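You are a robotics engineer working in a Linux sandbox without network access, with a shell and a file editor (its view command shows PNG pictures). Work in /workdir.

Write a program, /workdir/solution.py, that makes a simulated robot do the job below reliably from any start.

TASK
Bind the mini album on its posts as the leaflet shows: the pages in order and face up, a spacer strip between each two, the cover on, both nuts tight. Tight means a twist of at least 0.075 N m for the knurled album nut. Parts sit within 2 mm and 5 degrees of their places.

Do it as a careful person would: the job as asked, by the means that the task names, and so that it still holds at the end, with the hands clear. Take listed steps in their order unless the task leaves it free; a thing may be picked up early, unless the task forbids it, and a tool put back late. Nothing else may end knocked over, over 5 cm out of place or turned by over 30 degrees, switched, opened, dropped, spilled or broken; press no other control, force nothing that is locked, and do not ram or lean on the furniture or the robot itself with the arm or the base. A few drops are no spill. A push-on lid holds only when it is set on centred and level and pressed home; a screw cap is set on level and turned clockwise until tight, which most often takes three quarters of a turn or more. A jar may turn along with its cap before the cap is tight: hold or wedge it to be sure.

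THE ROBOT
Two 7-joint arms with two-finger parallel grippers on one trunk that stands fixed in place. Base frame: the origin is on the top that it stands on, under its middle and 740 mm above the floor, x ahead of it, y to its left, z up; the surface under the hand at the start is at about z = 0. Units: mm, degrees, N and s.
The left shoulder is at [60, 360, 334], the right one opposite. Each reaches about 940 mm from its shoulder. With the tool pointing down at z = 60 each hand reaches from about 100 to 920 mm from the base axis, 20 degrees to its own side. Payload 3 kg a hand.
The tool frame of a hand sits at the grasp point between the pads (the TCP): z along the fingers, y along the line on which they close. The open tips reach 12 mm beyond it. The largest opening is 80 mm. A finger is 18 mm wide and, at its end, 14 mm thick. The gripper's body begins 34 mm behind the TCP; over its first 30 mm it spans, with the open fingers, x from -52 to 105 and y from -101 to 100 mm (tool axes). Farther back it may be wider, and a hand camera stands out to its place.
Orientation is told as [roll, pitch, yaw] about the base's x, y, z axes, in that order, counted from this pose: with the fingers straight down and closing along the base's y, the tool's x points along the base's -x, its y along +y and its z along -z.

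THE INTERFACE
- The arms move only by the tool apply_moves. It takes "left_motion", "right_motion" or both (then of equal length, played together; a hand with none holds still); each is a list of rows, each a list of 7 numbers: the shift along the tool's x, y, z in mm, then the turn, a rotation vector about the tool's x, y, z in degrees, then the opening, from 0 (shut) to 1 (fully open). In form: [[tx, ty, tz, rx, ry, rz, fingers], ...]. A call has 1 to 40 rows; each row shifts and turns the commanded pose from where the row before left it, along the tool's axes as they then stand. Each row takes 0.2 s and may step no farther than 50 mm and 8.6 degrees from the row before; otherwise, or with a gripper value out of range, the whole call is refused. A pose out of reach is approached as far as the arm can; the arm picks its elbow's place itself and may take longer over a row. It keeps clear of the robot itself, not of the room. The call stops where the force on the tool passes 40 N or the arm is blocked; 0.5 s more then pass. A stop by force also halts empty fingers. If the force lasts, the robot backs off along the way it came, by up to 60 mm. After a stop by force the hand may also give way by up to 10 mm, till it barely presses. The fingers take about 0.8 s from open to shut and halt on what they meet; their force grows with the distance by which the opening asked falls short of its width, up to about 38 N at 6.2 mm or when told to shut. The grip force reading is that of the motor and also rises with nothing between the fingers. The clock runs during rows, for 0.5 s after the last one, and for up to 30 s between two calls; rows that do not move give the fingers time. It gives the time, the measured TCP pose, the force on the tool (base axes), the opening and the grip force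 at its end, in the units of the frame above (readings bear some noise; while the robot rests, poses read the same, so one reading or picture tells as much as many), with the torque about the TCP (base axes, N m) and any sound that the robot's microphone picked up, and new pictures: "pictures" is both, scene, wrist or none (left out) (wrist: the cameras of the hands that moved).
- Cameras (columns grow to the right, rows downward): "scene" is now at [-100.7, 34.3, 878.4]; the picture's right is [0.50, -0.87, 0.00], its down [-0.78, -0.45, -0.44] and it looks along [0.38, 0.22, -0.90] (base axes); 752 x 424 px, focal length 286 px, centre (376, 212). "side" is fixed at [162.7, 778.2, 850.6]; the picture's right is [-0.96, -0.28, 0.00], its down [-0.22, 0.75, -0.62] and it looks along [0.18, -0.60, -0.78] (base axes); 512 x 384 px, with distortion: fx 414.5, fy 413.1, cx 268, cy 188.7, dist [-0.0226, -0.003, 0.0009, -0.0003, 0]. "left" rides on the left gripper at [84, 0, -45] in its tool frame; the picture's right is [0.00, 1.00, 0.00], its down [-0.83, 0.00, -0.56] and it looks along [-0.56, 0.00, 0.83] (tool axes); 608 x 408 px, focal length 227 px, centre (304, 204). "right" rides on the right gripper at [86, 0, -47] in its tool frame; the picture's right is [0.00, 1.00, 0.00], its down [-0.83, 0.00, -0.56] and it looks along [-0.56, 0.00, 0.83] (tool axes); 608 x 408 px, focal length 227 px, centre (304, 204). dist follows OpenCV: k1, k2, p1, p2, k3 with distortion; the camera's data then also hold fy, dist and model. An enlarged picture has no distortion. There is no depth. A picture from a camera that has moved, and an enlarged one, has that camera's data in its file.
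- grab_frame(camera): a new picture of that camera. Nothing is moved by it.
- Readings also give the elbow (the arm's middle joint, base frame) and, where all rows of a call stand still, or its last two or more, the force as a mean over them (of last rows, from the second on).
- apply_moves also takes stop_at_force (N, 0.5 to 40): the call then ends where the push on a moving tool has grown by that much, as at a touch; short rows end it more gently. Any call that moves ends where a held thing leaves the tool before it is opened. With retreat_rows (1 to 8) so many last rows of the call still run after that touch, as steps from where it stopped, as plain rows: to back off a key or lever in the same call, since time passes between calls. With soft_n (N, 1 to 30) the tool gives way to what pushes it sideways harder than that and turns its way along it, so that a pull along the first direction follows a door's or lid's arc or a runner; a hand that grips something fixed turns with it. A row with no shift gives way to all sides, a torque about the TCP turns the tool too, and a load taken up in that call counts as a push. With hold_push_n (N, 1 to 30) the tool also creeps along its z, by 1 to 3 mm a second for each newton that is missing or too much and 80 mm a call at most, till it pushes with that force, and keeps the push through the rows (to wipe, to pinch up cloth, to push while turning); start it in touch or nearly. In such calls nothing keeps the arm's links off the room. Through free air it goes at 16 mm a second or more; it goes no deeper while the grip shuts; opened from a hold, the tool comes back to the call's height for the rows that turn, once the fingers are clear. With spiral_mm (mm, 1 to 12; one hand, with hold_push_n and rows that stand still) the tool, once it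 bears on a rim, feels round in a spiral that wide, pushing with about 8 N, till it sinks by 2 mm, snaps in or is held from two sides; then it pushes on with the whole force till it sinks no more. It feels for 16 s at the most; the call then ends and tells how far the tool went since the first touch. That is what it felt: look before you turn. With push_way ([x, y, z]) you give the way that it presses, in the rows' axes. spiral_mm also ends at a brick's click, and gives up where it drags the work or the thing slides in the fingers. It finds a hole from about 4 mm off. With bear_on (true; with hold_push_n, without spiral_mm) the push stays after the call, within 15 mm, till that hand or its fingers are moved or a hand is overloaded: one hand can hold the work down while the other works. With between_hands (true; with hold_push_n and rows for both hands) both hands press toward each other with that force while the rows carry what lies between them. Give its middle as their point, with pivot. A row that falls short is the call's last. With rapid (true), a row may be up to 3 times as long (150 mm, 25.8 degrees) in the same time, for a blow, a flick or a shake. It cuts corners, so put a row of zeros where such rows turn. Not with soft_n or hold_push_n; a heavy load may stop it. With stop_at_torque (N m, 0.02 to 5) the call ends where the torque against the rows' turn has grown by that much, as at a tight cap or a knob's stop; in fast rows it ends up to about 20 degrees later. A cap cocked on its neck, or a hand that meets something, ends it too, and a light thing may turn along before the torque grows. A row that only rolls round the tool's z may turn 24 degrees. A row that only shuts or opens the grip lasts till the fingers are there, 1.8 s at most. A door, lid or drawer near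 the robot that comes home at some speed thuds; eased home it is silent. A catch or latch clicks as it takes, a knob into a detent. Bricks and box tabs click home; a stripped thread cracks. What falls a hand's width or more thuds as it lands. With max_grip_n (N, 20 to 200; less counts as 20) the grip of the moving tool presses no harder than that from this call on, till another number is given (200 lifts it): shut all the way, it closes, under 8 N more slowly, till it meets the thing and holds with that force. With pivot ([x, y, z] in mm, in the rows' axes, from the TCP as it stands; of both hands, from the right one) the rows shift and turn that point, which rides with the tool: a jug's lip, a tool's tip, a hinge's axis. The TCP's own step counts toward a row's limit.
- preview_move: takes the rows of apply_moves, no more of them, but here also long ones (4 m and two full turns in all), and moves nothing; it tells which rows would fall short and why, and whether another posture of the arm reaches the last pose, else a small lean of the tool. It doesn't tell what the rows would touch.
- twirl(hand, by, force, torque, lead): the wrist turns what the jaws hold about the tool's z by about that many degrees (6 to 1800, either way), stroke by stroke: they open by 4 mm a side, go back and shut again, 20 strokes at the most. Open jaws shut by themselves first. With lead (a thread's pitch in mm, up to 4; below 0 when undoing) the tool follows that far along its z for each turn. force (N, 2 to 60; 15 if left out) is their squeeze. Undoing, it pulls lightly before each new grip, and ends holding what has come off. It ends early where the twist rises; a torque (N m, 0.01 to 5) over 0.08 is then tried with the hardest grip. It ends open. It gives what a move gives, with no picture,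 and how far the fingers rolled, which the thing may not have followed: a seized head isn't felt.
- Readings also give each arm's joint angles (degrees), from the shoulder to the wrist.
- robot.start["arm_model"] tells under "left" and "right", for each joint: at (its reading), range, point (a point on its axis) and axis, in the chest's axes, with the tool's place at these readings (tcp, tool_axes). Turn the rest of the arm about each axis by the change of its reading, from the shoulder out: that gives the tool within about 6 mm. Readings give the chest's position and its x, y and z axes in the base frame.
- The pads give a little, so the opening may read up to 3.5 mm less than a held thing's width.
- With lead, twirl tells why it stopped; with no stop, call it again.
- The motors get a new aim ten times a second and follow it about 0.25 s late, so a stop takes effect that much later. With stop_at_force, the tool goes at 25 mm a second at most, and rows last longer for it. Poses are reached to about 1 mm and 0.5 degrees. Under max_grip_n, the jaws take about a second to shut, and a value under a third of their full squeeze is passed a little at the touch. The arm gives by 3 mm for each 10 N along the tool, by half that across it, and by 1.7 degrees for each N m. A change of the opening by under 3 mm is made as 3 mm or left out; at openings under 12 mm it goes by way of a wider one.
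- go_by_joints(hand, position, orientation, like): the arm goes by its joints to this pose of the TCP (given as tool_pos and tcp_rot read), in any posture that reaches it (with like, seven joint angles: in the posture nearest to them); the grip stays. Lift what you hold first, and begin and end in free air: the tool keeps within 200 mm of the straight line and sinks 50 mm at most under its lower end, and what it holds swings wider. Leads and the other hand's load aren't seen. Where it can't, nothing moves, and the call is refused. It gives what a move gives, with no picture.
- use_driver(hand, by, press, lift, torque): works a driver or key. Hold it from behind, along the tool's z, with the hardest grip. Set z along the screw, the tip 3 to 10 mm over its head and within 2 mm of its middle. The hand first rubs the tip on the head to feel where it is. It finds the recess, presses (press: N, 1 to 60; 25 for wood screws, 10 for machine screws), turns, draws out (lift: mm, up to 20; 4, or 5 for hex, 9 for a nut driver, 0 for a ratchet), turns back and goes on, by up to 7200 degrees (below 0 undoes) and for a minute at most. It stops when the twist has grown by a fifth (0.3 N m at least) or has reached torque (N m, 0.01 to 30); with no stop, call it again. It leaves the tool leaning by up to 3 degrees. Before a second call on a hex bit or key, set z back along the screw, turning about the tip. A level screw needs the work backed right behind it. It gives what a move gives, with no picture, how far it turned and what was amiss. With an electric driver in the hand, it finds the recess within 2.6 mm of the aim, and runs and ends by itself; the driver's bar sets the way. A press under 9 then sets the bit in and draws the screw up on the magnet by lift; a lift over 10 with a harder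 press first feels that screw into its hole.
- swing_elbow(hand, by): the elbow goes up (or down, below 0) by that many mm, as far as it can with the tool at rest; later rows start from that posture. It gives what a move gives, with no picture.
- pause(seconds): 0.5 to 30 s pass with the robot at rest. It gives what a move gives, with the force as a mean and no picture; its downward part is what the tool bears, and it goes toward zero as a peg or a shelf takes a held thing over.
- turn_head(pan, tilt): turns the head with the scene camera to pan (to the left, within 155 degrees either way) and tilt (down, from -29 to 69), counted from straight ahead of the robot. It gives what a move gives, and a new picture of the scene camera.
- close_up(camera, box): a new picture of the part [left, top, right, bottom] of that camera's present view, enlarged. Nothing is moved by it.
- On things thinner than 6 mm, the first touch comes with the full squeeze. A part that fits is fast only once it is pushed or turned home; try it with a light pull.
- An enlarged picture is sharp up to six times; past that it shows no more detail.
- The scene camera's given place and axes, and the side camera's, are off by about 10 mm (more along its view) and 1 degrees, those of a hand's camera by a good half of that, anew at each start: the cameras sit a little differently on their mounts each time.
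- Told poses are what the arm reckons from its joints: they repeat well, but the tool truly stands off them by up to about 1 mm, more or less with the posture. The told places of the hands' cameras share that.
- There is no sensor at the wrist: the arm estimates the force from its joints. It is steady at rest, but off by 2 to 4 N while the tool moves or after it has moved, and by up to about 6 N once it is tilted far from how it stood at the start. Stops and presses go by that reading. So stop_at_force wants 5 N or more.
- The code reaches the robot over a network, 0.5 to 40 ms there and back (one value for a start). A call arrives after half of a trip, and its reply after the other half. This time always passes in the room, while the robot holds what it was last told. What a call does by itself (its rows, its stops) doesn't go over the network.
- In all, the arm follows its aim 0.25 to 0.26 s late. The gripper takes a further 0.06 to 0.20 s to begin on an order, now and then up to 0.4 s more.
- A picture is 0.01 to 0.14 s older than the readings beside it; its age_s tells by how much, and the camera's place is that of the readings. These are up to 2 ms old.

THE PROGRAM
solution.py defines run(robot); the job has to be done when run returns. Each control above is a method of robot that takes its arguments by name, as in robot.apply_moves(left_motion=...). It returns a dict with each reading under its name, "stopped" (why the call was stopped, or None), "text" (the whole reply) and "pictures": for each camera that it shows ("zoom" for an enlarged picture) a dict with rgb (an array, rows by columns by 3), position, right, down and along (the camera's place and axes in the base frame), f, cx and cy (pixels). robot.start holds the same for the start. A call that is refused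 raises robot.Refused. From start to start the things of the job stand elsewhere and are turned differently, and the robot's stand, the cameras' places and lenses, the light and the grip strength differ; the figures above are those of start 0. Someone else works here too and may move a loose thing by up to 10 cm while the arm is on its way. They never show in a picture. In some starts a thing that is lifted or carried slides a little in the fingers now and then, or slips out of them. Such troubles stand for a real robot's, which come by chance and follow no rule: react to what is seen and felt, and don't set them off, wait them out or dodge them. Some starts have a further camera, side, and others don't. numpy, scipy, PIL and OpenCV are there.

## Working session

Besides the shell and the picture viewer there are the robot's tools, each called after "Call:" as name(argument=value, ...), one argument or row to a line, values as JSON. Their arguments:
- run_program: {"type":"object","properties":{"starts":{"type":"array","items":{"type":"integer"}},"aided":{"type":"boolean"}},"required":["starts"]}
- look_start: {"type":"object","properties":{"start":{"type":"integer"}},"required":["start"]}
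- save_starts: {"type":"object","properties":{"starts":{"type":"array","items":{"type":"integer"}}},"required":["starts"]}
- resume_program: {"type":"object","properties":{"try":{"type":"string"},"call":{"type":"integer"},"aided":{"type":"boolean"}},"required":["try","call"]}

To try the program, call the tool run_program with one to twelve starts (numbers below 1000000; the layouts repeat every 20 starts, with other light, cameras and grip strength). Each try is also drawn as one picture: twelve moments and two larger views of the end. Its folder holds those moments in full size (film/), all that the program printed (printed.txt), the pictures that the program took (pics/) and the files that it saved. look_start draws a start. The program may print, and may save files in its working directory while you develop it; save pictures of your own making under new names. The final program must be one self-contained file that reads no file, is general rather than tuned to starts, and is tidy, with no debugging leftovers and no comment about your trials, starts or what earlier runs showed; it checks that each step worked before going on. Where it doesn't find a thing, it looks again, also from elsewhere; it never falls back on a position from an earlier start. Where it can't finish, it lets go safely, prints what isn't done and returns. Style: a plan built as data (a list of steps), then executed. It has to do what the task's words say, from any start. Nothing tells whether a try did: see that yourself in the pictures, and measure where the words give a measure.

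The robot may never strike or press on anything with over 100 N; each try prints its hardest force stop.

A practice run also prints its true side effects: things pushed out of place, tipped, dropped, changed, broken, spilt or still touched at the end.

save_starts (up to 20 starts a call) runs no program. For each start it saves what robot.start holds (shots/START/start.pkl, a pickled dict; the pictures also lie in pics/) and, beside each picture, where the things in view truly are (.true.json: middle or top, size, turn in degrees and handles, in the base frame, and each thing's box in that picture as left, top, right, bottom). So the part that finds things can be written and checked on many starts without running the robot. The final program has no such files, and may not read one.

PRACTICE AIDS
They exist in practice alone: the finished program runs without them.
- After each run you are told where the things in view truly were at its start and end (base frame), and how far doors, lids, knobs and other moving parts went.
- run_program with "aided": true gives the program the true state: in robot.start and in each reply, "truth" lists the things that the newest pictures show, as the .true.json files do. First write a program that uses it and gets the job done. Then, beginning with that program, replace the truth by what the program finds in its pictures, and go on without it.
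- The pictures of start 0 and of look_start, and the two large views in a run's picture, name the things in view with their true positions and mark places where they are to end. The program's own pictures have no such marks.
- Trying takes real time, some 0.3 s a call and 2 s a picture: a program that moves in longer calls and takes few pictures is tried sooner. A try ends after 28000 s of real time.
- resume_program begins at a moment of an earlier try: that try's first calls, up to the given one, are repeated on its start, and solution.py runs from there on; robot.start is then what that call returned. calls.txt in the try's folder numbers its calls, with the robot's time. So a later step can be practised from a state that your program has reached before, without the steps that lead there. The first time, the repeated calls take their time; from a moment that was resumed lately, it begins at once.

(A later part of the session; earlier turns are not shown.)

```bash
cd /workdir; cat src/p1_vision.py
```

```text
"""Bind the mini album: pages in the leaflet's order, spacers between, cover on, nuts tight.

The right hand threads every part; the left hand brings over what lies beyond the right
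one's reach. Everything is located with the hand cameras, by fitting the parts' edges.
Poses are 4 x 4 matrices in the base frame; units are mm, degrees and N.
"""
from collections import namedtuple
from contextlib import suppress
from itertools import product

import cv2
import numpy as np
from scipy.ndimage import gaussian_filter1d
from scipy.optimize import least_squares
from scipy.spatial.transform import Rotation

# ----------------------------------------------------------------------------- the kit

# A flat part's frame lies in the middle of its top face, x toward its holes, y along it.
Plate = namedtuple("Plate", "half_width thickness hole_x")
PAGE = Plate(27.0, 3.0, 18.5)
COVER = Plate(27.0, 4.0, 18.5)
SPACER = Plate(8.5, 4.0, 0.0)
HALF_LENGTH, BACK_THICKNESS = 62.5, 5.0
HOLE_Y, HOLE_RADIUS = 40.0, 2.9
POST_HEIGHT, POST_RADIUS = 43.0, 2.5
TRINKET_HEIGHT, TRINKET_RADIUS, TRINKET_X = 4.0, 14.0, -24.0
RISER_HEIGHT = 8.0
NUT_HEIGHT, NUT_RADIUS, NUT_FACE_RADIUS, NUT_BORE_RADIUS = 12.0, 9.5, 8.7, 2.85
COLLAR_HEIGHT, COLLAR_RADIUS = 3.6, 7.5
THREAD_PITCH = 0.8

# Hue and range of colour strength, both against the grey of the craft board.
Kind = namedtuple("Kind", "plate hue strength")
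KINDS = {
    "blue": Kind(PAGE, 198, (0.12, 1.2)),
    "pink": Kind(PAGE, 349, (0.22, 1.2)),
    "green": Kind(PAGE, 100, (0.15, 1.2)),
    "yellow": Kind(PAGE, 55, (0.40, 1.6)),
    "purple": Kind(PAGE, 272, (0.12, 1.2)),
    "cover": Kind(COVER, 35, (0.0, 0.30)),
    "spacer": Kind(SPACER, 35, (0.30, 1.2)),
    "nut": Kind(None, 42, (0.45, 2.5)),
}
PAGE_COLOURS = [name for name, kind in KINDS.items() if kind.plate is PAGE]
TRINKET_PAGES = ["blue", "pink", "green", "yellow"]

# ---------------------------------------------------------------------------- geometry

POINTING_DOWN = np.diag([-1.0, 1.0, -1.0, 1.0])


def frame(xyz=(0, 0, 0), rpy=(0, 0, 0)):
    pose = np.eye(4)
    pose[:3, :3] = Rotation.from_euler("xyz", rpy, degrees=True).as_matrix()
    pose[:3, 3] = xyz
    return pose


def tool_frame(xyz, rpy):
    return frame(xyz, rpy) @ POINTING_DOWN


def nudged(pose, step):
    """The pose after a shift and a rotation vector in its own axes."""
    change = frame(step[:3])
    change[:3, :3] = Rotation.from_rotvec(step[3:], degrees=True).as_matrix()
    return pose @ change


def step_between(start, end):
    change = np.linalg.inv(start) @ end
    return np.r_[change[:3, 3], Rotation.from_matrix(change[:3, :3]).as_rotvec(degrees=True)]


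def near(first, second, mm, degrees=180):
    step = step_between(first, second)
    return np.linalg.norm(step[:3]) <= mm and np.linalg.norm(step[3:]) <= degrees


def raised(pose, by):
    return frame((0, 0, by)) @ pose


def placed(pose, points):
    return np.asarray(points, float) @ pose[:3, :3].T + pose[:3, 3]


def within(pose, points):
    return (np.asarray(points, float) - pose[:3, 3]) @ pose[:3, :3]


def wrapped(angle):
    return (angle + 180) % 360 - 180


def heading(pose):
    return np.degrees(np.arctan2(-pose[0, 1], pose[1, 1]))


def tilt(pose):
    return np.degrees(np.arccos(min(1.0, abs(pose[2, 2]))))


def levelled(pose):
    return frame(pose[:3, 3], (0, 0, heading(pose)))


def grid(xs, ys, z=0.0):
    return np.stack(np.broadcast_arrays(np.asarray(xs, float)[:, None], np.asarray(ys, float), z), -1)


def corners(xs, ys, zs):
    return np.array(list(product(xs, ys, zs)), float)


# ---------------------------------------------------------------------------- outlines
# An outline maps the camera's place, in the part's frame, to a list of edges.
# An edge is an array of points, each with its tangent.

def line(start, end, count):
    start, end = np.array(start, float), np.array(end, float)
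    along = (end - start) / np.linalg.norm(end - start)
    return np.c_[np.linspace(start, end, count), np.tile(along, (count, 1))]


def circle(centre, radius, count):
    angle = np.linspace(0, 2 * np.pi, count, endpoint=False)
    cos, sin, zero = np.cos(angle), np.sin(angle), np.zeros(count)
    return np.c_[np.add(centre, radius * np.c_[cos, sin, zero]), -sin, cos, zero]


def flanks(eye, centre, radius, low, high, count):
    """The two lines that bound an upright cylinder as seen from the eye."""
    toward = eye[:2] - centre
    distance = max(np.linalg.norm(toward), 1.01 * radius)
    bearing, spread = np.arctan2(toward[1], toward[0]), np.arccos(radius / distance)
    feet = [centre + radius * np.array([np.cos(a), np.sin(a)]) for a in (bearing - spread, bearing + spread)]
    return [line([*foot, low], [*foot, high], count) for foot in feet]


def plate_outline(plate, holes=True, at_foot=False):
    """The rim of the top face; at_foot takes the sides that face the camera at their foot instead."""
    w, l = plate.half_width, HALF_LENGTH
    bores = [circle((plate.hole_x, s * HOLE_Y, 0), HOLE_RADIUS, 16) for s in (-1, 1)] if holes else []

    def outline(eye):
        sides = [(s, -plate.thickness * (at_foot and s * eye[0] > w)) for s in (-1, 1)]
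        ends = [(s, -plate.thickness * (at_foot and s * eye[1] > l)) for s in (-1, 1)]
        return ([line((s * w, 4 - l, z), (s * w, l - 4, z), 40) for s, z in sides]
                + [line((3 - w, s * l, z), (w - 3, s * l, z), 16) for s, z in ends] + bores)
    return outline


def posts_outline(stack_height):
    """The posts above the stack. The album's frame lies between their feet, on the back."""
    def outline(eye):
        return [edge for s in (-1, 1) for edge in flanks(
            eye, np.array([0, s * HOLE_Y]), POST_RADIUS, stack_height + 1, POST_HEIGHT - 2, 16)]
    return outline


def nut_outline(eye):
    """A nut's frame lies in the middle of its top face; its collar is at the bottom."""
    body = circle((0, 0, NUT_FACE_RADIUS - NUT_RADIUS), NUT_RADIUS - 0.1, 48)
    collar = circle((0, 0, -NUT_HEIGHT), COLLAR_RADIUS, 48)
    slope = (body[:, :2] @ eye[:2] / NUT_RADIUS - NUT_RADIUS) / max(eye[2], 1)
    body[slope > 0, 2] = COLLAR_HEIGHT - NUT_HEIGHT
    return [circle((0, 0, 0), NUT_BORE_RADIUS, 24), circle((0, 0, 0), NUT_FACE_RADIUS, 48),
            body[slope > -0.7], collar[slope * COLLAR_HEIGHT > NUT_RADIUS - COLLAR_RADIUS + 0.5]]


# ---------------------------------------------------------------------------- pictures

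def in_finger(local, opening, margin):
    """Which points, in the tool's axes, lie within a finger as seen along the tool's x."""
    out, depth = np.abs(local[..., 1]) - opening / 2, local[..., 2]
    return (out > -margin) & (out < 17 + 0.6 * np.maximum(0, 6 - depth)) & (depth < 14)


class View:
    """A hand camera's picture, with the pose and the opening of the hand that took it."""

    def __init__(self, picture, arm):
        self.rgb = picture["rgb"].astype(np.float32)
        self.focal = picture["f"]
        self.centre = np.array([picture["cx"], picture["cy"]]) - 0.5
        self.told = frame(picture["position"])
        self.told[:3, :3] = Rotation.from_matrix(
            np.stack([picture["right"], picture["down"], picture["along"]], 1)).as_matrix()
        self.tool, self.width, self.mount = arm.pose, arm.width, arm.mount
        self.finger_margin = 2.5

    @property
    def camera(self):
        return self.told @ self.mount

    def project(self, points, mount=None):
        local = within(self.camera if mount is None else self.told @ mount, points)
        return self.centre + self.focal * local[..., :2] / np.maximum(local[..., 2:], 1e-3)

    def colours(self, points):
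        return self.sample(self.project(points))

    def sample(self, pixels):
        pixels = np.clip(pixels, -1e4, 1e4).astype(np.float32)
        flat = pixels.reshape(pixels.shape[0], -1, 2)
        colours = cv2.remap(self.rgb, flat, None, cv2.INTER_LINEAR, borderMode=cv2.BORDER_REPLICATE)
        return colours.reshape(*pixels.shape[:-1], 3)

    def shows(self, points):
        """Which points lie inside the picture and not behind a finger."""
        pixels = self.project(points)
        inside = np.all((pixels > 3) & (pixels < np.array(self.rgb.shape[1::-1]) - 4), -1)
        eye, local = within(self.tool, self.camera[:3, 3]), within(self.tool, points)
        for x in (10.0, 0.0, -10.0):
            share = (eye[0] - x) / np.maximum(eye[0] - local[..., :1], 1e-3)
            crossing = eye + share * (local - eye)
            hidden = in_finger(crossing, self.width, self.finger_margin) | (crossing[..., 2] < -25)
            inside &= ~((share[..., 0] < 1) & hidden)
        return inside

    def find_edge(self, edge, reach, as_line=False):
        """Looks up to reach mm to both sides of an edge's points for where it truly lies.

        Gives the pixels found, the normals, the contrasts and the reach in pixels.
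        """
        points = edge[:, :3]
        pixels = self.project(points)
        along = self.project(points + 0.05 * edge[:, 3:]) - pixels
        along /= np.linalg.norm(along, axis=1, keepdims=True) + 1e-9
        normal = along[:, ::-1] * (-1, 1)
        span = np.maximum(reach * self.focal / np.linalg.norm(points - self.camera[:3, 3], axis=1), 2.5)
        step = max(0.05, 0.4 / np.median(span))
        steps = np.arange(-int(1 / step) - 5, int(1 / step) + 6) * step
        across = pixels[:, None] + (span[:, None] * steps)[..., None] * normal[:, None]
        aside = (3 * step * span[:, None] * along)[:, None]
        profile = sum(self.sample(across + k * aside) for k in (-1, 0, 1)) / 3
        slope = 5 * np.linalg.norm(gaussian_filter1d(profile, 1.8, axis=1, order=1), axis=2)
        before, here, after, steps = slope[:, 4:-6], slope[:, 5:-5], slope[:, 6:-4], steps[5:-5]
        favour = np.exp(-0.7 * steps ** 2)
        if as_line:
            favour = np.exp(-((steps - strongest_line(points, here, steps)[:, None]) / (3 * step)) ** 2)
        peaks = here * (here >= before) * (here > after)
        best = np.arange(len(points)), np.argmax(peaks * favour, 1)
        curve = np.minimum(before[best] - 2 * here[best] + after[best], -1e-6)
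        offset = steps[best[1]] + step * np.clip(0.5 * (before[best] - after[best]) / curve, -0.5, 0.5)
        return pixels + (offset * span)[:, None] * normal, normal, peaks[best], span

    def misses(self, points, found, normal):
        """How far points fall from their edges, in pixels, and how that grows as they move."""
        local = within(self.camera, points)
        slant = local[:, :2] / local[:, 2:]
        growth = self.focal / local[:, 2:] * np.c_[normal, -(normal * slant).sum(1)]
        return ((self.project(points) - found) * normal).sum(1), growth @ self.camera[:3, :3].T


def strongest_line(points, contrast, steps):
    """For each point of a straight edge, the offset of the line that most points vote for."""
    share = np.linalg.norm(points - points[0], axis=1) / np.linalg.norm(points[-1] - points[0])
    first, last = (index.reshape(-1, 1) for index in np.indices((len(steps), len(steps))))
    index = np.rint(first + share * (last - first)).astype(int)
    votes = np.sqrt(np.minimum(contrast, 120))[np.arange(len(points)), index].mean(1)
    votes *= 1 - 0.08 * (steps[first] ** 2 + steps[last] ** 2 + (steps[first] - steps[last]) ** 2)[:, 0]
    return steps[index[votes.argmax()]]


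Fit = namedtuple("Fit", "pose support")
EDGE_CONTRAST = 12.0


def visible_edges(view, outline, pose):
    """For each edge of an outline at a pose, its visible points in the base frame."""
    edges = outline(within(pose, view.camera[:3, 3]))
    whole = np.vstack(edges)
    whole = np.c_[placed(pose, whole[:, :3]), whole[:, 3:] @ pose[:3, :3].T]
    cuts = np.cumsum([len(edge) for edge in edges])[:-1]
    return [edge[seen] for edge, seen in zip(np.split(whole, cuts), np.split(view.shows(whole[:, :3]), cuts))]


def support(views, outline, pose):
    """The share of an outline's edges that the pictures bear out."""
    hits = {}
    for view in views:
        edges = visible_edges(view, outline, pose)
        for number, edge in enumerate(edges):
            if len(edge) >= 5:
                found, normal, contrast, span = view.find_edge(edge, 1.5)
                miss = np.abs(view.misses(edge[:, :3], found, normal)[0])
                hits.setdefault(number, []).extend((miss < np.maximum(0.8, 0.22 * span)) & (contrast > EDGE_CONTRAST))
    return sum(np.mean(hit) for hit in hits.values()) / max(len(hits), 0.8 * len(edges))


def fit(views, outline, pose, slack, reaches):
    """Moves a pose, by about slack at most, till its outline lies on the pictures' edges."""
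    stiffness, moved = 1 / np.square(np.array(slack, float)), np.zeros(6)
    for reach in reaches:
        targets = []
        for view in views:
            matches = []
            for edge in visible_edges(view, outline, pose):
                if len(edge) >= 5:
                    straight = np.allclose(edge[0, 3:], edge[1, 3:])
                    if straight or np.ptp(edge[:, :3], axis=0).max() > 2.5 * reach:
                        matches.append((edge[:, :3], *view.find_edge(edge, reach, straight and reach > 1.4)))
            if matches:
                points, found, normal, contrast, span = (np.concatenate(column) for column in zip(*matches))
                trust = ramp(contrast, 0.6 * EDGE_CONTRAST, 2 * EDGE_CONTRAST)
                targets.append((view, within(pose, points), found, normal, span, trust))
        for tolerance in (0.6, 0.3, 0.2, 0.12):
            matrix, pull = np.diag(stiffness), stiffness * moved
            for view, local, found, normal, span, trust in targets:
                miss, growth = view.misses(placed(pose, local), found, normal)
                growth = growth @ pose[:3, :3]
                jacobian = np.c_[growth, np.radians(np.cross(local, growth))]
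                weight = 0.25 * trust / ((tolerance * span) ** 2 + miss ** 2)
                matrix, pull = matrix + (jacobian.T * weight) @ jacobian, pull + jacobian.T @ (weight * miss)
            step = -np.linalg.solve(matrix, pull)
            pose, moved = nudged(pose, step), moved + step
    return Fit(pose, support(views, outline, pose))


def best_fit(views, outlines, poses, slack, reaches, enough=0.85):
    best = None
    for pose in poses:
        results = [fit(views, outline, pose, slack, reaches) for outline in outlines]
        best = max(([best] if best else []) + results, key=lambda result: result.support)
        if best.support >= enough:
            break
    return best


def outlines_of(name):
    plate = KINDS[name].plate
    return [plate_outline(plate), plate_outline(plate, at_foot=True)] if plate else [nut_outline]


# --------------------------------------------------------------------- finding the parts

CELL = 2.0
MAP_X, MAP_Y = np.arange(60, 640, CELL), np.arange(-420, 780, CELL)


def tones(rgb, grey):
    """Brightness, hue and colour strength against a neutral grey."""
    red, green, blue = np.moveaxis(np.log((rgb + 4) / (grey + 4)), -1, 0)
    a, b = red - (green + blue) / 2, 0.866 * (green - blue)
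    return rgb.max(-1) / grey.max(), np.degrees(np.arctan2(b, a)), np.hypot(a, b)


def ramp(value, low, high):
    return np.clip((value - low) / (high - low), 0, 1)


def stands_out(brightness, hue, strength):
    """How unlike the craft board a colour is."""
    return np.maximum(ramp(brightness, 1.35, 1.8), ramp(strength * np.minimum(brightness, 1.2), 0.16, 0.28))


def likeness(name, brightness, hue, strength):
    kind = KINDS[name]
    low, high = kind.strength
    off = np.abs(wrapped(hue - kind.hue))
    if name == "cover":
        return ramp(brightness, 1.3, 1.7) * ramp(strength, high + 0.1, high) * ramp(off * strength, 12, 7)
    like = ramp(strength * brightness, 0.14, 0.24) * ramp(strength, low - 0.06, low + 0.04) * ramp(off, 36, 18)
    glare = ramp(brightness, 2.2, 2.6) * ramp(strength, 0.4, 0.3)
    return np.maximum(like, glare) if name == "nut" else like


def close_likeness(name, brightness, hue, strength):
    """A stricter likeness, which also tells a part from another that it lies on."""
    kind = KINDS[name]
    return (ramp(strength * brightness, 0.14, 0.24) * ramp(strength, kind.strength[0], kind.strength[0] + 0.12)
            * ramp(np.abs(wrapped(hue - kind.hue)), 15, 9))


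def cell_mask(shape_test, radius):
    steps = np.arange(-(radius // CELL), radius // CELL + 1) * CELL
    mask = shape_test(*np.meshgrid(steps, steps, indexing="ij")).astype(np.float32)
    return mask / mask.sum()


def plate_template(plate, yaw):
    cos, sin = np.cos(np.radians(yaw)), np.sin(np.radians(yaw))

    def beyond(x, y):
        return np.maximum(np.abs(cos * x + sin * y) - plate.half_width, np.abs(cos * y - sin * x) - HALF_LENGTH)
    return (cell_mask(lambda x, y: beyond(x, y) < -1, 82)
            - cell_mask(lambda x, y: np.abs(beyond(x, y) - 6) < 4, 82))


def nut_template():
    return (cell_mask(lambda x, y: np.hypot(x, y) < NUT_RADIUS, 20)
            - 2 * cell_mask(lambda x, y: np.abs(np.hypot(x, y) - 17) < 2.5, 20))


class TopView:
    """A picture redrawn as seen from straight above, on the plane at a given height.

    With the pose at which a part is expected, only its surroundings are drawn.
    """

    def __init__(self, view, height, board=None, expected=None, radius=150):
        self.view, self.height = view, height
        self.xs, self.ys, self.hints = MAP_X, MAP_Y, []
        if expected is not None:
            self.xs, self.ys = (c + np.arange(-radius, radius, CELL) for c in expected[:2, 3])
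            self.hints = [raised(expected, height - expected[2, 3])]
        points = grid(self.xs, self.ys, height)
        self.seen = view.shows(points)
        self.rgb = sum(view.colours(points + (dx, dy, 0)) for dx in (-0.5, 0.5) for dy in (-0.5, 0.5)) / 4
        self.grey = board_grey(view, board)
        self.tones = tones(self.rgb, self.grey)

    def candidates(self, name, count):
        """The places that look most like that kind of part, best first."""
        plate = KINDS[name].plate
        cues = [(stands_out(*self.tones) + likeness(name, *self.tones)) / 2]
        if name in ("spacer", "nut"):
            cues.append(close_likeness(name, *self.tones))
        cues = np.dstack([np.where(self.seen, cue, 0.3) for cue in cues]).astype(np.float32)
        yaws = np.arange(-90, 90, 5) if plate else [0]
        templates = [plate_template(plate, yaw) if plate else nut_template() for yaw in yaws]
        scores = np.array([np.atleast_3d(cv2.filter2D(cues, -1, template)).max(2) for template in templates])
        score, poses = scores.max(0) * self.seen, []
        while len(poses) < count and score.max() > 0.2:
            i, j = np.unravel_index(score.argmax(), score.shape)
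            poses.append(frame((self.xs[i], self.ys[j], self.height), (0, 0, yaws[scores[:, i, j].argmax()])))
            local = np.abs(within(poses[-1], grid(self.xs, self.ys, self.height)))
            score[np.all(local[..., :2] < ((plate.half_width + 6, 45) if plate else 14), -1)] = 0
        return poses

    def sightings(self, name, count):
        fits = (examine(self.view, self.grey, name, pose) for pose in self.hints + self.candidates(name, count))
        return [result for result in fits if result]


def board_grey(view, board):
    """The colour of the craft board: the largest dark thing in the work area."""
    points = board.points if board else grid(MAP_X[::4], MAP_Y[::4])
    colours = view.colours(points)[view.shows(points)]
    if len(colours) < 20:
        colours = view.rgb[::8, ::8].reshape(-1, 3)
    colours = colours[np.argsort(colours.sum(1))]
    low, high = (0.2, 0.5) if board else (0.1, 0.25)
    return np.median(colours[int(low * len(colours)):int(high * len(colours))], 0) + 1e-3


def spot_contrast(view, pose, centres, inner, outer):
    """How much round spots on a part, such as its holes, differ from their surroundings."""
    contrasts = []
    for centre in centres:
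        spot, around = (placed(pose, circle(centre, r, 16)[:, :3]) for r in (inner, outer))
        if view.shows(spot).all():
            spot, around = (np.median(view.colours(points), 0) for points in (spot, around))
            contrasts.append(np.linalg.norm(spot - around) / (np.linalg.norm(around) + 1))
    return np.mean(contrasts) if contrasts else 0.0


def hole_contrast(view, plate, pose):
    return spot_contrast(view, pose, [(plate.hole_x, s * HOLE_Y, 0) for s in (-1, 1)], 1.2, 5.0)


def has_colour(view, grey, name, pose):
    """Whether the face of a plate at this pose, beside any trinket, has that part's colour."""
    plate = KINDS[name].plate
    points = placed(pose, grid(np.linspace(-0.8, 0.8, 12) * plate.half_width, np.r_[-58:-22:2, 24:60:2]))
    colours = view.colours(points)[view.shows(points)]
    if len(colours) < 100 or stands_out(*tones(colours, grey)).mean() < 0.7:
        return False
    if np.mean(colours.max(1) < 250) > 0.15:
        colours = colours[colours.max(1) < 250]
    shades = tones(colours, grey)
    votes = {rival: likeness(rival, *shades).mean() for rival in PAGE_COLOURS + ["cover", name]}
    if plate is SPACER:
        return votes[name] > 0.55 and np.median(shades[1]) < (KINDS[name].hue + KINDS["yellow"].hue) / 2 + 2
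    return votes[name] == max(votes.values()) and votes[name] > (0.3 if name == "cover" else 0.55)


LOOSE = (12, 12, 10, 8, 8, 10)


def examine(view, grey, name, pose):
    """Fits that kind of part at a likely place. Gives the fit if it is truly there."""
    plate = KINDS[name].plate
    if plate is None:
        starts = [along_ray(view, pose, rise) for rise in (3, 9, -3)]
        result = best_fit([view], [nut_outline], starts, (5, 5, 5, 1, 1, 1), (3, 2, 1, 0.6), 0.7)
        real = result.support > 0.5 and spot_contrast(view, result.pose, [(0, 0, 0)], 1.0, 6.0) > 0.2
        return result if real else None
    face = placed(pose, grid(np.linspace(-0.6, 0.6, 5) * plate.half_width, np.arange(-50, 51, 5)))
    if likeness(name, *tones(view.colours(face), grey)).mean() < 0.15:
        return None
    starts = [along_ray(view, pose, rise) @ frame((0, slide, 0)) for slide in (0, 7, -7) for rise in (0, 10, -8)]
    leans = [(18, 0), (-18, 0), (0, 25), (0, -25)] + [(0, 45), (0, -45)] * (plate is SPACER)
    starts += [pose @ frame(rpy=(roll, pitch, 0)) for roll, pitch in leans]
    rough = best_fit([view], [plate_outline(plate, holes=False)], starts, LOOSE, (7, 4, 2), 0.8)
    pose = max((rough.pose, rough.pose @ frame(rpy=(0, 0, 180))), key=lambda p: hole_contrast(view, plate, p))
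    result = best_fit([view], outlines_of(name), [pose], LOOSE, (2, 1.5, 1, 0.6))
    real = result.support > 0.6 and has_colour(view, grey, name, result.pose)
    if plate is SPACER:
        real = real and hole_contrast(view, plate, result.pose) > 0.2
    return result if real else None


def along_ray(view, pose, rise):
    """The pose moved up by that much, along the camera's line of sight."""
    ray = pose[:3, 3] - view.camera[:3, 3]
    return frame(ray * rise / ray[2]) @ pose


def same_thing(view, first, second):
    """Whether two poses can stem from one thing. A single picture leaves its distance in doubt."""
    return near(first, second, 20) or near(along_ray(view, first, second[2, 3] - first[2, 3]), second, 9)


class Board:
    """The craft board's extent, from a picture that shows most of it."""

    def __init__(self, view, height=0.0):
        top = TopView(view, height)
        dark = ((top.tones[0] < 1.5) & (top.tones[2] < 0.17) & top.seen).astype(np.uint8)
        dark = cv2.morphologyEx(dark, cv2.MORPH_OPEN, np.ones((4, 4)))
        count, labels, stats, _ = cv2.connectedComponentsWithStats(dark)
        self.found = count > 1 and stats[1:, cv2.CC_STAT_AREA].max() * CELL ** 2 > 60000
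        if self.found:
            mat = labels == 1 + stats[1:, cv2.CC_STAT_AREA].argmax()
            rows, columns = np.flatnonzero(mat.sum(1) > 80), np.flatnonzero(mat.sum(0) > 15)
            self.low = np.array([top.xs[rows[0]], top.ys[columns[0]]])
            self.high = np.array([top.xs[rows[-1]], top.ys[columns[-1]]])
            self.middle = (self.low + self.high) / 2
            self.height = height

    @property
    def points(self):
        return grid(*(np.arange(low + 8, high - 8, 6) for low, high in zip(self.low, self.high)), self.height)
```

```bash
cd /workdir; cat src/p2_arm.py src/dbg.py; cat dev/res.py
```

```text
def leaflet_order(view, board):
    """The pages' colours in the order of the leaflet's steps, or None if it can't be read.

    Each step draws its new page in full colour, and the pages that are already on paler.
    """
    slope, across = np.arange(340, 20, -1.5), board.middle[1] + np.arange(450, -450, -1.5)
    points = grid(slope, across)
    points[..., 2] = points[..., 0] * np.cos(np.radians(30))
    points[..., 0] = board.high[0] + 20 + points[..., 0] * np.sin(np.radians(30))
    rgb, seen = cv2.GaussianBlur(view.colours(points), (0, 0), 1), view.shows(points)
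    brightness, _, strength = tones(rgb, board_grey(view, board))
    paper = seen & (brightness > 1.4) & (strength < 0.25)
    if paper.mean() < 0.05:
        return None
    brightness, hue, strength = tones(rgb, np.median(rgb[paper], 0))
    paper = (seen & (brightness > 0.7) & (strength < 0.12)).astype(np.float32)
    above = np.roll(cv2.blur(paper, (50, 8)), 17, 0)
    beside = np.minimum(*(np.roll(cv2.blur(paper, (8, 24)), shift, 1) for shift in (-27, 27)))
    printed = ramp(above, 0.2, 0.4) * ramp(beside, 0.1, 0.25)
    places = {}
    for name in PAGE_COLOURS:
        ink = seen * np.minimum(strength, 1.2) * ramp(np.abs(wrapped(hue - KINDS[name].hue)), 24, 12)
        score = cv2.blur(ink.astype(np.float32), (30, 9)) * printed
        row, column = np.unravel_index(score.argmax(), score.shape)
        best = score[row, column]
        score[max(0, row - 25):row + 25, max(0, column - 35):column + 35] = 0
        debug(f"  leaflet {name} {row} {column} {best:.2f} {score.max():.2f}")  #D
        if best < 0.12 or score.max() > 0.85 * best:
            return None
        places[name] = row, column
    top = min(row for row, _ in places.values())
    cells = {name: (round((row - top) / 58), column) for name, (row, column) in places.items()}
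    if np.ptp([column for _, column in cells.values()]) > 280 or max(row for row, _ in cells.values()) > 2:
        return None
    return sorted(cells, key=cells.get)


def solve_mount(views, poses):
    """How a hand camera truly sits, from its fits of one page in several views.

    Gives the correction of the camera's told place, the worst remaining miss and
    how uncertain the views leave the camera's place, both in mm.
    """
    marks = corners((-PAGE.half_width, PAGE.half_width), (-HALF_LENGTH + 10, HALF_LENGTH - 10), (0,))
    poses = [turned_toward(pose, poses[0]) for pose in poses]
    seen = [view.project(placed(pose, marks)) for view, pose in zip(views, poses)]
    scales = [np.linalg.norm(pose[:3, 3] - view.camera[:3, 3]) / view.focal for view, pose in zip(views, poses)]

    def misses(x):
        mount, points = nudged(np.eye(4), x[:6]), placed(nudged(poses[0], x[6:]), marks)
        return np.array([(view.project(points, mount) - pixels) * scale
                         for view, pixels, scale in zip(views, seen, scales)])

    def residuals(x):
        return np.r_[misses(x).ravel() / 0.2, x[:6] / (5, 5, 5, 0.8, 0.8, 0.8)]
    solution = least_squares(residuals, np.zeros(12))
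    x, doubt = solution.x, np.sqrt(np.diag(np.linalg.inv(solution.jac.T @ solution.jac))[:3].max())
    debug(f"  mount {x[:6].round(2)} page {show(nudged(poses[0], x[6:]))} miss {np.abs(misses(x)).max((1, 2)).round(2)} doubt {doubt:.2f}")  #D
    return nudged(np.eye(4), x[:6]), np.abs(misses(x)).max(), doubt


def turned_toward(pose, other):
    """The pose or its half turn, whichever points the way the other does."""
    return pose if pose[:3, 1] @ other[:3, 1] >= 0 else pose @ frame(rpy=(0, 0, 180))


# -------------------------------------------------------------------------------- arms

class Mishap(Exception):
    """An attempt went wrong and may be made again."""


class Slip(Mishap):
    """A part has left the fingers, which last had it at that pose."""

    def __init__(self, name, pose):
        super().__init__(f"the {name} slipped out of the fingers")
        self.pose = pose


class Unfinished(Exception):
    """A step can't be completed."""


TIP = 12.0
FULL_OPENING = 80.0
SHOULDER, WRIST = np.array([60.0, 360.0, 334.0]), np.array([0.0, 0.0, -207.0])
CAMERA = np.array([86.0, 0.0, -47.0])
HAND = np.vstack([corners((-35, 35), (-101, 101), (-34, -64)), corners((-52, 105), (-50, 50), (-34, -64))])


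class Arm:
    def __init__(self, robot, side):
        self.robot, self.side = robot, side
        self.outward = 1 if side == "left" else -1
        self.mount = np.eye(4)
        self.opening = FULL_OPENING
        self.parked = False
        self.load = None
        self.note(robot.start)
        self.first_view = View(robot.start["pictures"][side], self)

    def note(self, reply):
        self.pose = tool_frame(reply[self.side + "_tool_pos"], reply[self.side + "_tcp_rot"])
        self.width = reply[self.side + "_gripper_width"]
        self.reply, self.at_rest = reply, False
        return reply["stopped"]

    @property
    def twisted(self):
        """Whether the upper arm has rolled far from the posture with the elbow straight up."""
        return abs(self.reply[self.side + "_joint angles"][2]) > 55

    def rows(self, way, pace, turn=8.0):
        rows, start = [], self.pose
        for end in way:
            shift, spin = end[:3, 3] - start[:3, 3], step_between(start, end)[3:]
            count = int(max(1, np.ceil(np.linalg.norm(shift) / pace), np.ceil(np.linalg.norm(spin) / turn)))
            for i in range(count):
                axes = nudged(start, np.r_[0, 0, 0, spin * i / count])[:3, :3]
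                rows.append([float(v) for v in (*(shift @ axes / count), *(spin / count), self.opening / FULL_OPENING)])
            start = end
        return rows

    def might_reach(self, pose):
        """A rough test that spares previews: the wrist is neither too near the shoulder nor too far."""
        reach = placed(pose, WRIST) - SHOULDER * (1, self.outward, 1)
        return np.linalg.norm(reach) > 240 and np.linalg.norm(reach[:2]) < 840

    def preview(self, way):
        """Whether the arm can go this way, and if not, whether it can stand at its end at all."""
        try:
            text = self.robot.preview_move(**{self.side + "_motion": self.rows(way, 2000, 180)})["text"]
        except self.robot.Refused:
            return False, True
        debug_preview(self, way, text)  #D
        return "every row is in reach" in text, "no clear posture" not in text

    def follow(self, way, pace=40, **options):
        """Moves along the poses. Gives the reason if it did not get to the last."""
        rows = self.rows(way, pace)
        self.parked = False
        for first in range(0, len(rows), 40):
            stopped = self.note(self.robot.apply_moves(**{self.side + "_motion": rows[first:first + 40]}, **options))
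            if stopped:
                debug(f"    stopped {self.side} {show(self.pose)} w {self.width}: {stopped[:110]}")  #D
                return stopped
        if not near(self.pose, way[-1], 8, 8) and "hold_push_n" not in options: debug(f"    short {self.side} {show(self.pose)} of {show(way[-1])} {self.reply['text'].split('head pan')[-1]!r}")  #D
        return None if near(self.pose, way[-1], 8, 8) else "the arm fell short"

    def go_by_joints(self, goal):
        """Goes to an upright pose, into the posture with the elbow straight up. Tells whether it could."""
        x, y = goal[:2, 3] - SHOULDER[:2] * (1, self.outward)
        bearing, yaw = float(np.degrees(np.arctan2(y, x))), float(heading(goal))
        like = [-self.outward * bearing, 0, 0, 130, 0, 50, self.outward * (yaw - bearing)]
        try:
            self.note(self.robot.go_by_joints(hand=self.side, position=goal[:3, 3].tolist(),
                                              orientation=[0, 0, yaw], like=like))
        except self.robot.Refused:
            debug(f"    go_by_joints {self.side} refused {sys.exc_info()[1]} from {show(self.pose)} {self.reply[self.side + '_joint angles']}")  #D
            return False
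        debug(f"    by joints {self.side} {show(self.pose)} {self.reply[self.side + '_joint angles']} {self.reply['stopped']}")  #D
        self.parked = False
        return near(self.pose, goal, 20)

    def raise_elbow(self):
        with suppress(self.robot.Refused):
            self.note(self.robot.swing_elbow(hand=self.side, by=200))

    def rise(self, by, pace=15, **options):
        return self.follow([raised(self.pose, by)], pace, **options)

    def descend(self, goal, force=7):
        """Goes down to a pose, or till it touches. Gives the height left."""
        self.follow([goal], 3, stop_at_force=force)
        return self.pose[2, 3] - goal[2, 3]

    def lower(self, by, force=7):
        return self.descend(raised(self.pose, -by), force)

    def wiggle(self, radius):
        """Circles about its place while pressing down lightly, to get a hole past a ledge."""
        turns = np.linspace(0, 4 * np.pi, 17)
        steps = [radius * np.array([np.cos(a), np.sin(a), 0, 0, 0, 0.5 * np.sin(1.5 * a)]) for a in turns]
        self.follow([nudged(self.pose, step) for step in steps] + [self.pose], hold_push_n=5)

    def settle(self, goal, mm=0.35, degrees=0.35):
        """Creeps to a pose against the joints' friction."""
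        for _ in range(6):
            step = step_between(self.pose, goal)
            if near(self.pose, goal, mm, degrees):
                break
            self.follow([nudged(self.pose, step * (0.7 if near(self.pose, goal, 1.5, 1.5) else 1))], 15)

    def jaws(self, opening):
        self.opening = opening
        self.follow([self.pose])

    def look(self, points=None, margin=6, most=5):
        """A new picture, enlarged to the points and a margin in mm around them, if given.

        Pictures lag behind the readings, so the arm comes to rest first.
        """
        if not self.at_rest:
            self.note(self.robot.pause(seconds=0.5))
            self.at_rest = True
        if points is None:
            reply = self.robot.grab_frame(camera=self.side)
        else:
            first = self.first_view
            points = (points[:, None] + corners(*[(-margin, margin)] * 3)).reshape(-1, 3)
            pixels = first.project(placed(first.tool, within(self.pose, points)), self.mount)
            size = np.array(first.rgb.shape[1::-1], float)
            low, high = np.clip(pixels.min(0), 0, size), np.clip(pixels.max(0), 0, size)
            box = size * max(((high - low) / size).max(), 1 / most)
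            low = np.clip((low + high - box) / 2, 0, size - box)
            reply = self.robot.close_up(camera=self.side, box=[float(v) for v in (*low, *(low + box))])
        debug_picture(self, reply)  #D
        return View(next(iter(reply["pictures"].values())), self)


def sweep(stations, turn):
    """Poses along straight legs between stations, turning evenly about the vertical."""
    start, end = stations[0], stations[-1]
    lean = step_between(start, frame(rpy=(0, 0, -turn)) @ end)[3:]
    places = np.array([station[:3, 3] for station in stations])
    marks = np.r_[0, np.cumsum(np.linalg.norm(np.diff(places, axis=0), axis=1) + 1)]
    marks /= marks[-1]
    way = []
    for share in np.union1d(marks[1:], np.linspace(0, 1, int(abs(turn) // 60) + 2)[1:]):
        pose = frame(rpy=(0, 0, turn * share)) @ nudged(start, np.r_[0, 0, 0, lean * share])
        pose[:3, 3] = [np.interp(share, marks, axis) for axis in places.T]
        way.append(pose)
    return way


def at_least(pose, height):
    return raised(pose, max(0, height - pose[2, 3]))


import sys, pickle, time, builtins
np.set_printoptions(precision=2, suppress=True, linewidth=200)
_D = dict(log=None, truth=[], n=0, views=0, t0=time.time(), pv=None)
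def debug_start(robot):
    _D['log'] = open('log.txt', 'w', buffering=1); _D['pv'] = open('pv.txt', 'w', buffering=1)
    _D['truth'] = robot.start.get('truth') or []
    if robot.start['time'] > 5:
        pics = dict(robot.start.get('pictures') or {})
        for side in ('left', 'right'):
            if side not in pics: pics[side] = robot.grab_frame(camera=side)['pictures'][side]
        robot.start['pictures'] = pics
    if robot.start['time'] > 5 and not RESUME:
        experiment(robot); return True
def debug(s):
    if _D['log']: _D['log'].write(s + '\n')
    elif _D.get('echo'): builtins.print(s)
def print(*a):
    s = ' '.join(map(str, a)); debug(s + f"   [{time.time() - _D['t0']:.0f}s]")
    if _D['pv']: _D['pv'].write(s + '\n')
    if not s.startswith('Step') and 'again: the INJ' not in s: builtins.print(s)
def show(T): return f"[{T[0,3]:.1f} {T[1,3]:.1f} {T[2,3]:.1f}] h{heading(T):.1f} t{tilt(T):.1f}"
def debug_preview(arm, way, text):
    if _D['pv']: _D['pv'].write(f"{arm.side} {len(way)} {show(way[-1])} {text}\n")
def debug_picture(arm, reply):
    if reply.get('truth') is not None: _D['truth'] = reply['truth']
    p = dict(next(iter(reply['pictures'].values())))
    p['rgb'] = cv2.imencode('.webp', np.ascontiguousarray(p['rgb']), [cv2.IMWRITE_WEBP_QUALITY, 100])[1]
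    p.update(pose=arm.pose, width=arm.width, mount=arm.mount, side=arm.side, truth=reply.get('truth'), n=_D['views'])
    with open('views.pkl', 'ab') as f: pickle.dump(p, f)
    debug(f"    view {_D['views']} {arm.side} {show(arm.pose)} f{p['f']:.0f}"); _D['views'] += 1
def truth_of(name, pose):
    c = [t for t in _D['truth'] if name in t['name'] and 'centre' in t]
    if not c: return ''
    t = min(c, key=lambda t: np.linalg.norm(np.array(t['centre']) - pose[:3, 3]))
    return f"  TRUE {t['centre']} y{t['yaw']} t{t['tilt']} z{t.get('foot_top_z')}"
def debug_draw(tag, views, items):
    ims = []
    for view in views:
        im = np.clip(view.rgb, 0, 255).astype(np.uint8)[..., ::-1].copy()
        for outline, pose in items:
            l = np.vstack(visible_edges(view, outline, pose))[:, :3]
            for u in view.project(l): cv2.circle(im, tuple(np.round(u * 16).astype(int)), 10, (0, 255, 0), -1, cv2.LINE_AA, 4)
        ims.append(cv2.resize(im[::-1, ::-1].copy(), (608, 408)))
    if ims: cv2.imwrite(f"d{_D['n']:03d}_{tag}.jpg", np.hstack(ims), [cv2.IMWRITE_JPEG_QUALITY, 88]); debug(f"    drawn d{_D['n']:03d}")
    _D['n'] += 1

RESUME = None
def debug_checkpoint(job, number):
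    keys = ('board', 'album', 'order', 'stack', 'nuts_on', 'known', 'rests')
    if RESUME:
        if number < RESUME[1]: return True
        if number == RESUME[1]:
            d = pickle.loads(__import__('base64').b64decode(RESUME[2]))
            b = Board.__new__(Board); b.__dict__.update(d['board']); d['board'] = b
            for k in keys: setattr(job, k, d[k])
            for a in (job.left, job.right): a.mount, a.parked = d[a.side]
            job.travel(job.right, tool_frame((380, 120, 300), (0, 25, 0))); job.overview = job.right.look()
    if job.board is not None:
        d = {k: getattr(job, k) for k in keys}; d['board'] = dict(job.board.__dict__)
        for a in (job.left, job.right): d[a.side] = a.mount, a.parked
        d['time'] = max(job.left.reply['time'], job.right.reply['time'])
        pickle.dump(d, open(f'ck{number + 1:02d}.pkl', 'wb'))
    return False

QUICK = False
def experiment(robot):
    arm = Arm(robot, 'right'); arm.opening = arm.width
    def state(tag):
        r = robot.grab_frame(camera='right')
        debug(f"{tag} " + str([(t['centre'], t['yaw']) for t in r['truth'] if 'nut' in t['name']]))
    state('start'); home = arm.pose
    for torque in (0.15, 0.2, 0.3, 0.4, 0.55, 0.8):
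        r = robot.twirl(hand='right', by=90, force=15, torque=torque, lead=0.8); arm.note(r)
        debug(f"twirl {torque} {r['text'].split('head pan')[-1]!r} {show(arm.pose)} T {r['right_ft_torque']}")
        state('  after'); arm.opening = arm.width; arm.settle(home)

INJECT, DROPS, RANDOM_DROPS = False, False, False
_carry, _set_nut_on, _fetch = Job.carry, Job.set_nut_on, Job.fetch
def _rng(job):
    if 'rng' not in _D:
        _D['rng'] = np.random.default_rng(int(job.robot.start['pictures']['left']['rgb'][:50].sum())); _D['done'] = set()
    return _D['rng']
def carry(self, arm, way, pace=25):
    rng = _rng(self); key = (len(self.stack), len(self.nuts_on)); name = arm.load.name; load = arm.load
    length = sum(np.linalg.norm(b[:3, 3] - a[:3, 3]) for a, b in zip([arm.pose] + way, way))
    if DROPS and key not in _D['done'] and length > 60 and np.abs(within(self.album, way[-1][:3, 3])[:2]).max() < 50:
        _D['done'].add(key)
        if name == 'nut' or rng.random() < (0.25 if len(self.stack) > 2 else 0):
            back = rng.uniform(28, 55) if name == 'nut' else rng.uniform(5, 70) if name == 'spacer' else rng.uniform(22, 45)
            rows = arm.rows(way, pace); left = back
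            while np.linalg.norm(rows[-1][:3]) < left and len(rows) > 1: left -= np.linalg.norm(rows.pop()[:3])
            k = max(0, 1 - left / max(1e-6, np.linalg.norm(rows[-1][:3])))
            rows[-1] = [v * k for v in rows[-1][:6]] + [(size_of(name)[0] + 12) / 80]
            for i in range(0, len(rows), 40): arm.note(self.robot.apply_moves(**{arm.side + '_motion': rows[i:i + 40]}))
            arm.opening = size_of(name)[0] + 12
            print(f'  INJECT drop {name} back {back:.0f} stack {self.stack_height}')
            self.lost(arm)
    if RANDOM_DROPS and length > 60 and _D.get(key, 0) < 2 and rng.random() < (0.65, 0.25)[_D.get(key, 0)]:
        _D[key] = _D.get(key, 0) + 1
        rows = arm.rows(way, pace); lens = np.cumsum([np.linalg.norm(r[:3]) for r in rows])
        climb = next((l for l, z in zip(lens, np.cumsum([-r[2] for r in rows])) if arm.pose[2, 3] + z > self.floor + 55), 0)
        at = rng.uniform(min(climb, lens[-1] / 2), lens[-1] - 12); n = int(np.searchsorted(lens, at)); rows = rows[:n + 1]
        k = 1 - (lens[n] - at) / max(1e-6, np.linalg.norm(rows[-1][:3]))
        rows[-1] = [v * k for v in rows[-1][:6]] + [(size_of(name)[0] + 12) / 80]
        for i in range(0, len(rows), 40): arm.note(self.robot.apply_moves(**{arm.side + '_motion': rows[i:i + 40]}))
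        arm.opening = size_of(name)[0] + 12
        debug(f'  INJECT drop {name} at {at:.0f} of {lens[-1]:.0f}'); _D['drops'] = _D.get('drops', 0) + 1
        arm.load = None; last = arm.pose @ load.pose; arm.jaws(FULL_OPENING); self.look_for_fallen(arm, name, last)
        raise Slip(f'INJ {name}', last)
    return _carry(self, arm, way, pace)
def set_nut_on(self, side):
    rng = _rng(self)
    if INJECT and side == 1 and 'moved' not in _D:
        _D['moved'] = True; old = self.where('nut')
        self.fetch('nut', lambda load: [self.hand_on_nut(side, POST_HEIGHT, yaw) for yaw in (90, 135)])
        spots = [(22, -30), (22, 0), (28, -68), (40, 0), (32, -40), (46, -45), (25, -12), (34, 20)]
        x, y = spots[rng.integers(len(spots))]; arm = self.right
        place = frame((*placed(self.album, (x, y, 0))[:2], self.floor + (55 if x == -25 else 32)))
        for yaw in ((0, 180) if abs(y) < 62 else (90, 45, 0)):
            goal = place @ tool_frame((0, 0, NUT_GRIP + 4), (0, 0, yaw))
            way = self.route(arm, raised(goal, 50), load=arm.load)
            if way and not arm.follow([at_least(p, 96) for p in way], 25):
                arm.descend(goal); break
        print(f'  INJECT move nut {x} {y}', show(arm.pose))
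        self.let_go(arm); self.known['nut'] = [old]
    return _set_nut_on(self, side)
Job.carry, Job.set_nut_on = carry, set_nut_on
"""usage: res.py RUN CK [NAME=value ...] : debug build that resumes from a checkpoint"""
import sys, base64, subprocess, re
subprocess.run(['./build.sh'], cwd='/workdir')
s = open('/workdir/solution.py').read()
if sys.argv[1] != '-':
    n = int(sys.argv[2]); b = base64.b64encode(open(f'/workdir/runs/{sys.argv[1]}/ck{n:02d}.pkl', 'rb').read()).decode()
    s = s.replace('RESUME = None', f'RESUME = (0, {n - 1}, "{b}")')
s += '\n' + '\n'.join(sys.argv[3:]) + '\n'
open('/workdir/solution.py', 'w').write(s)
```

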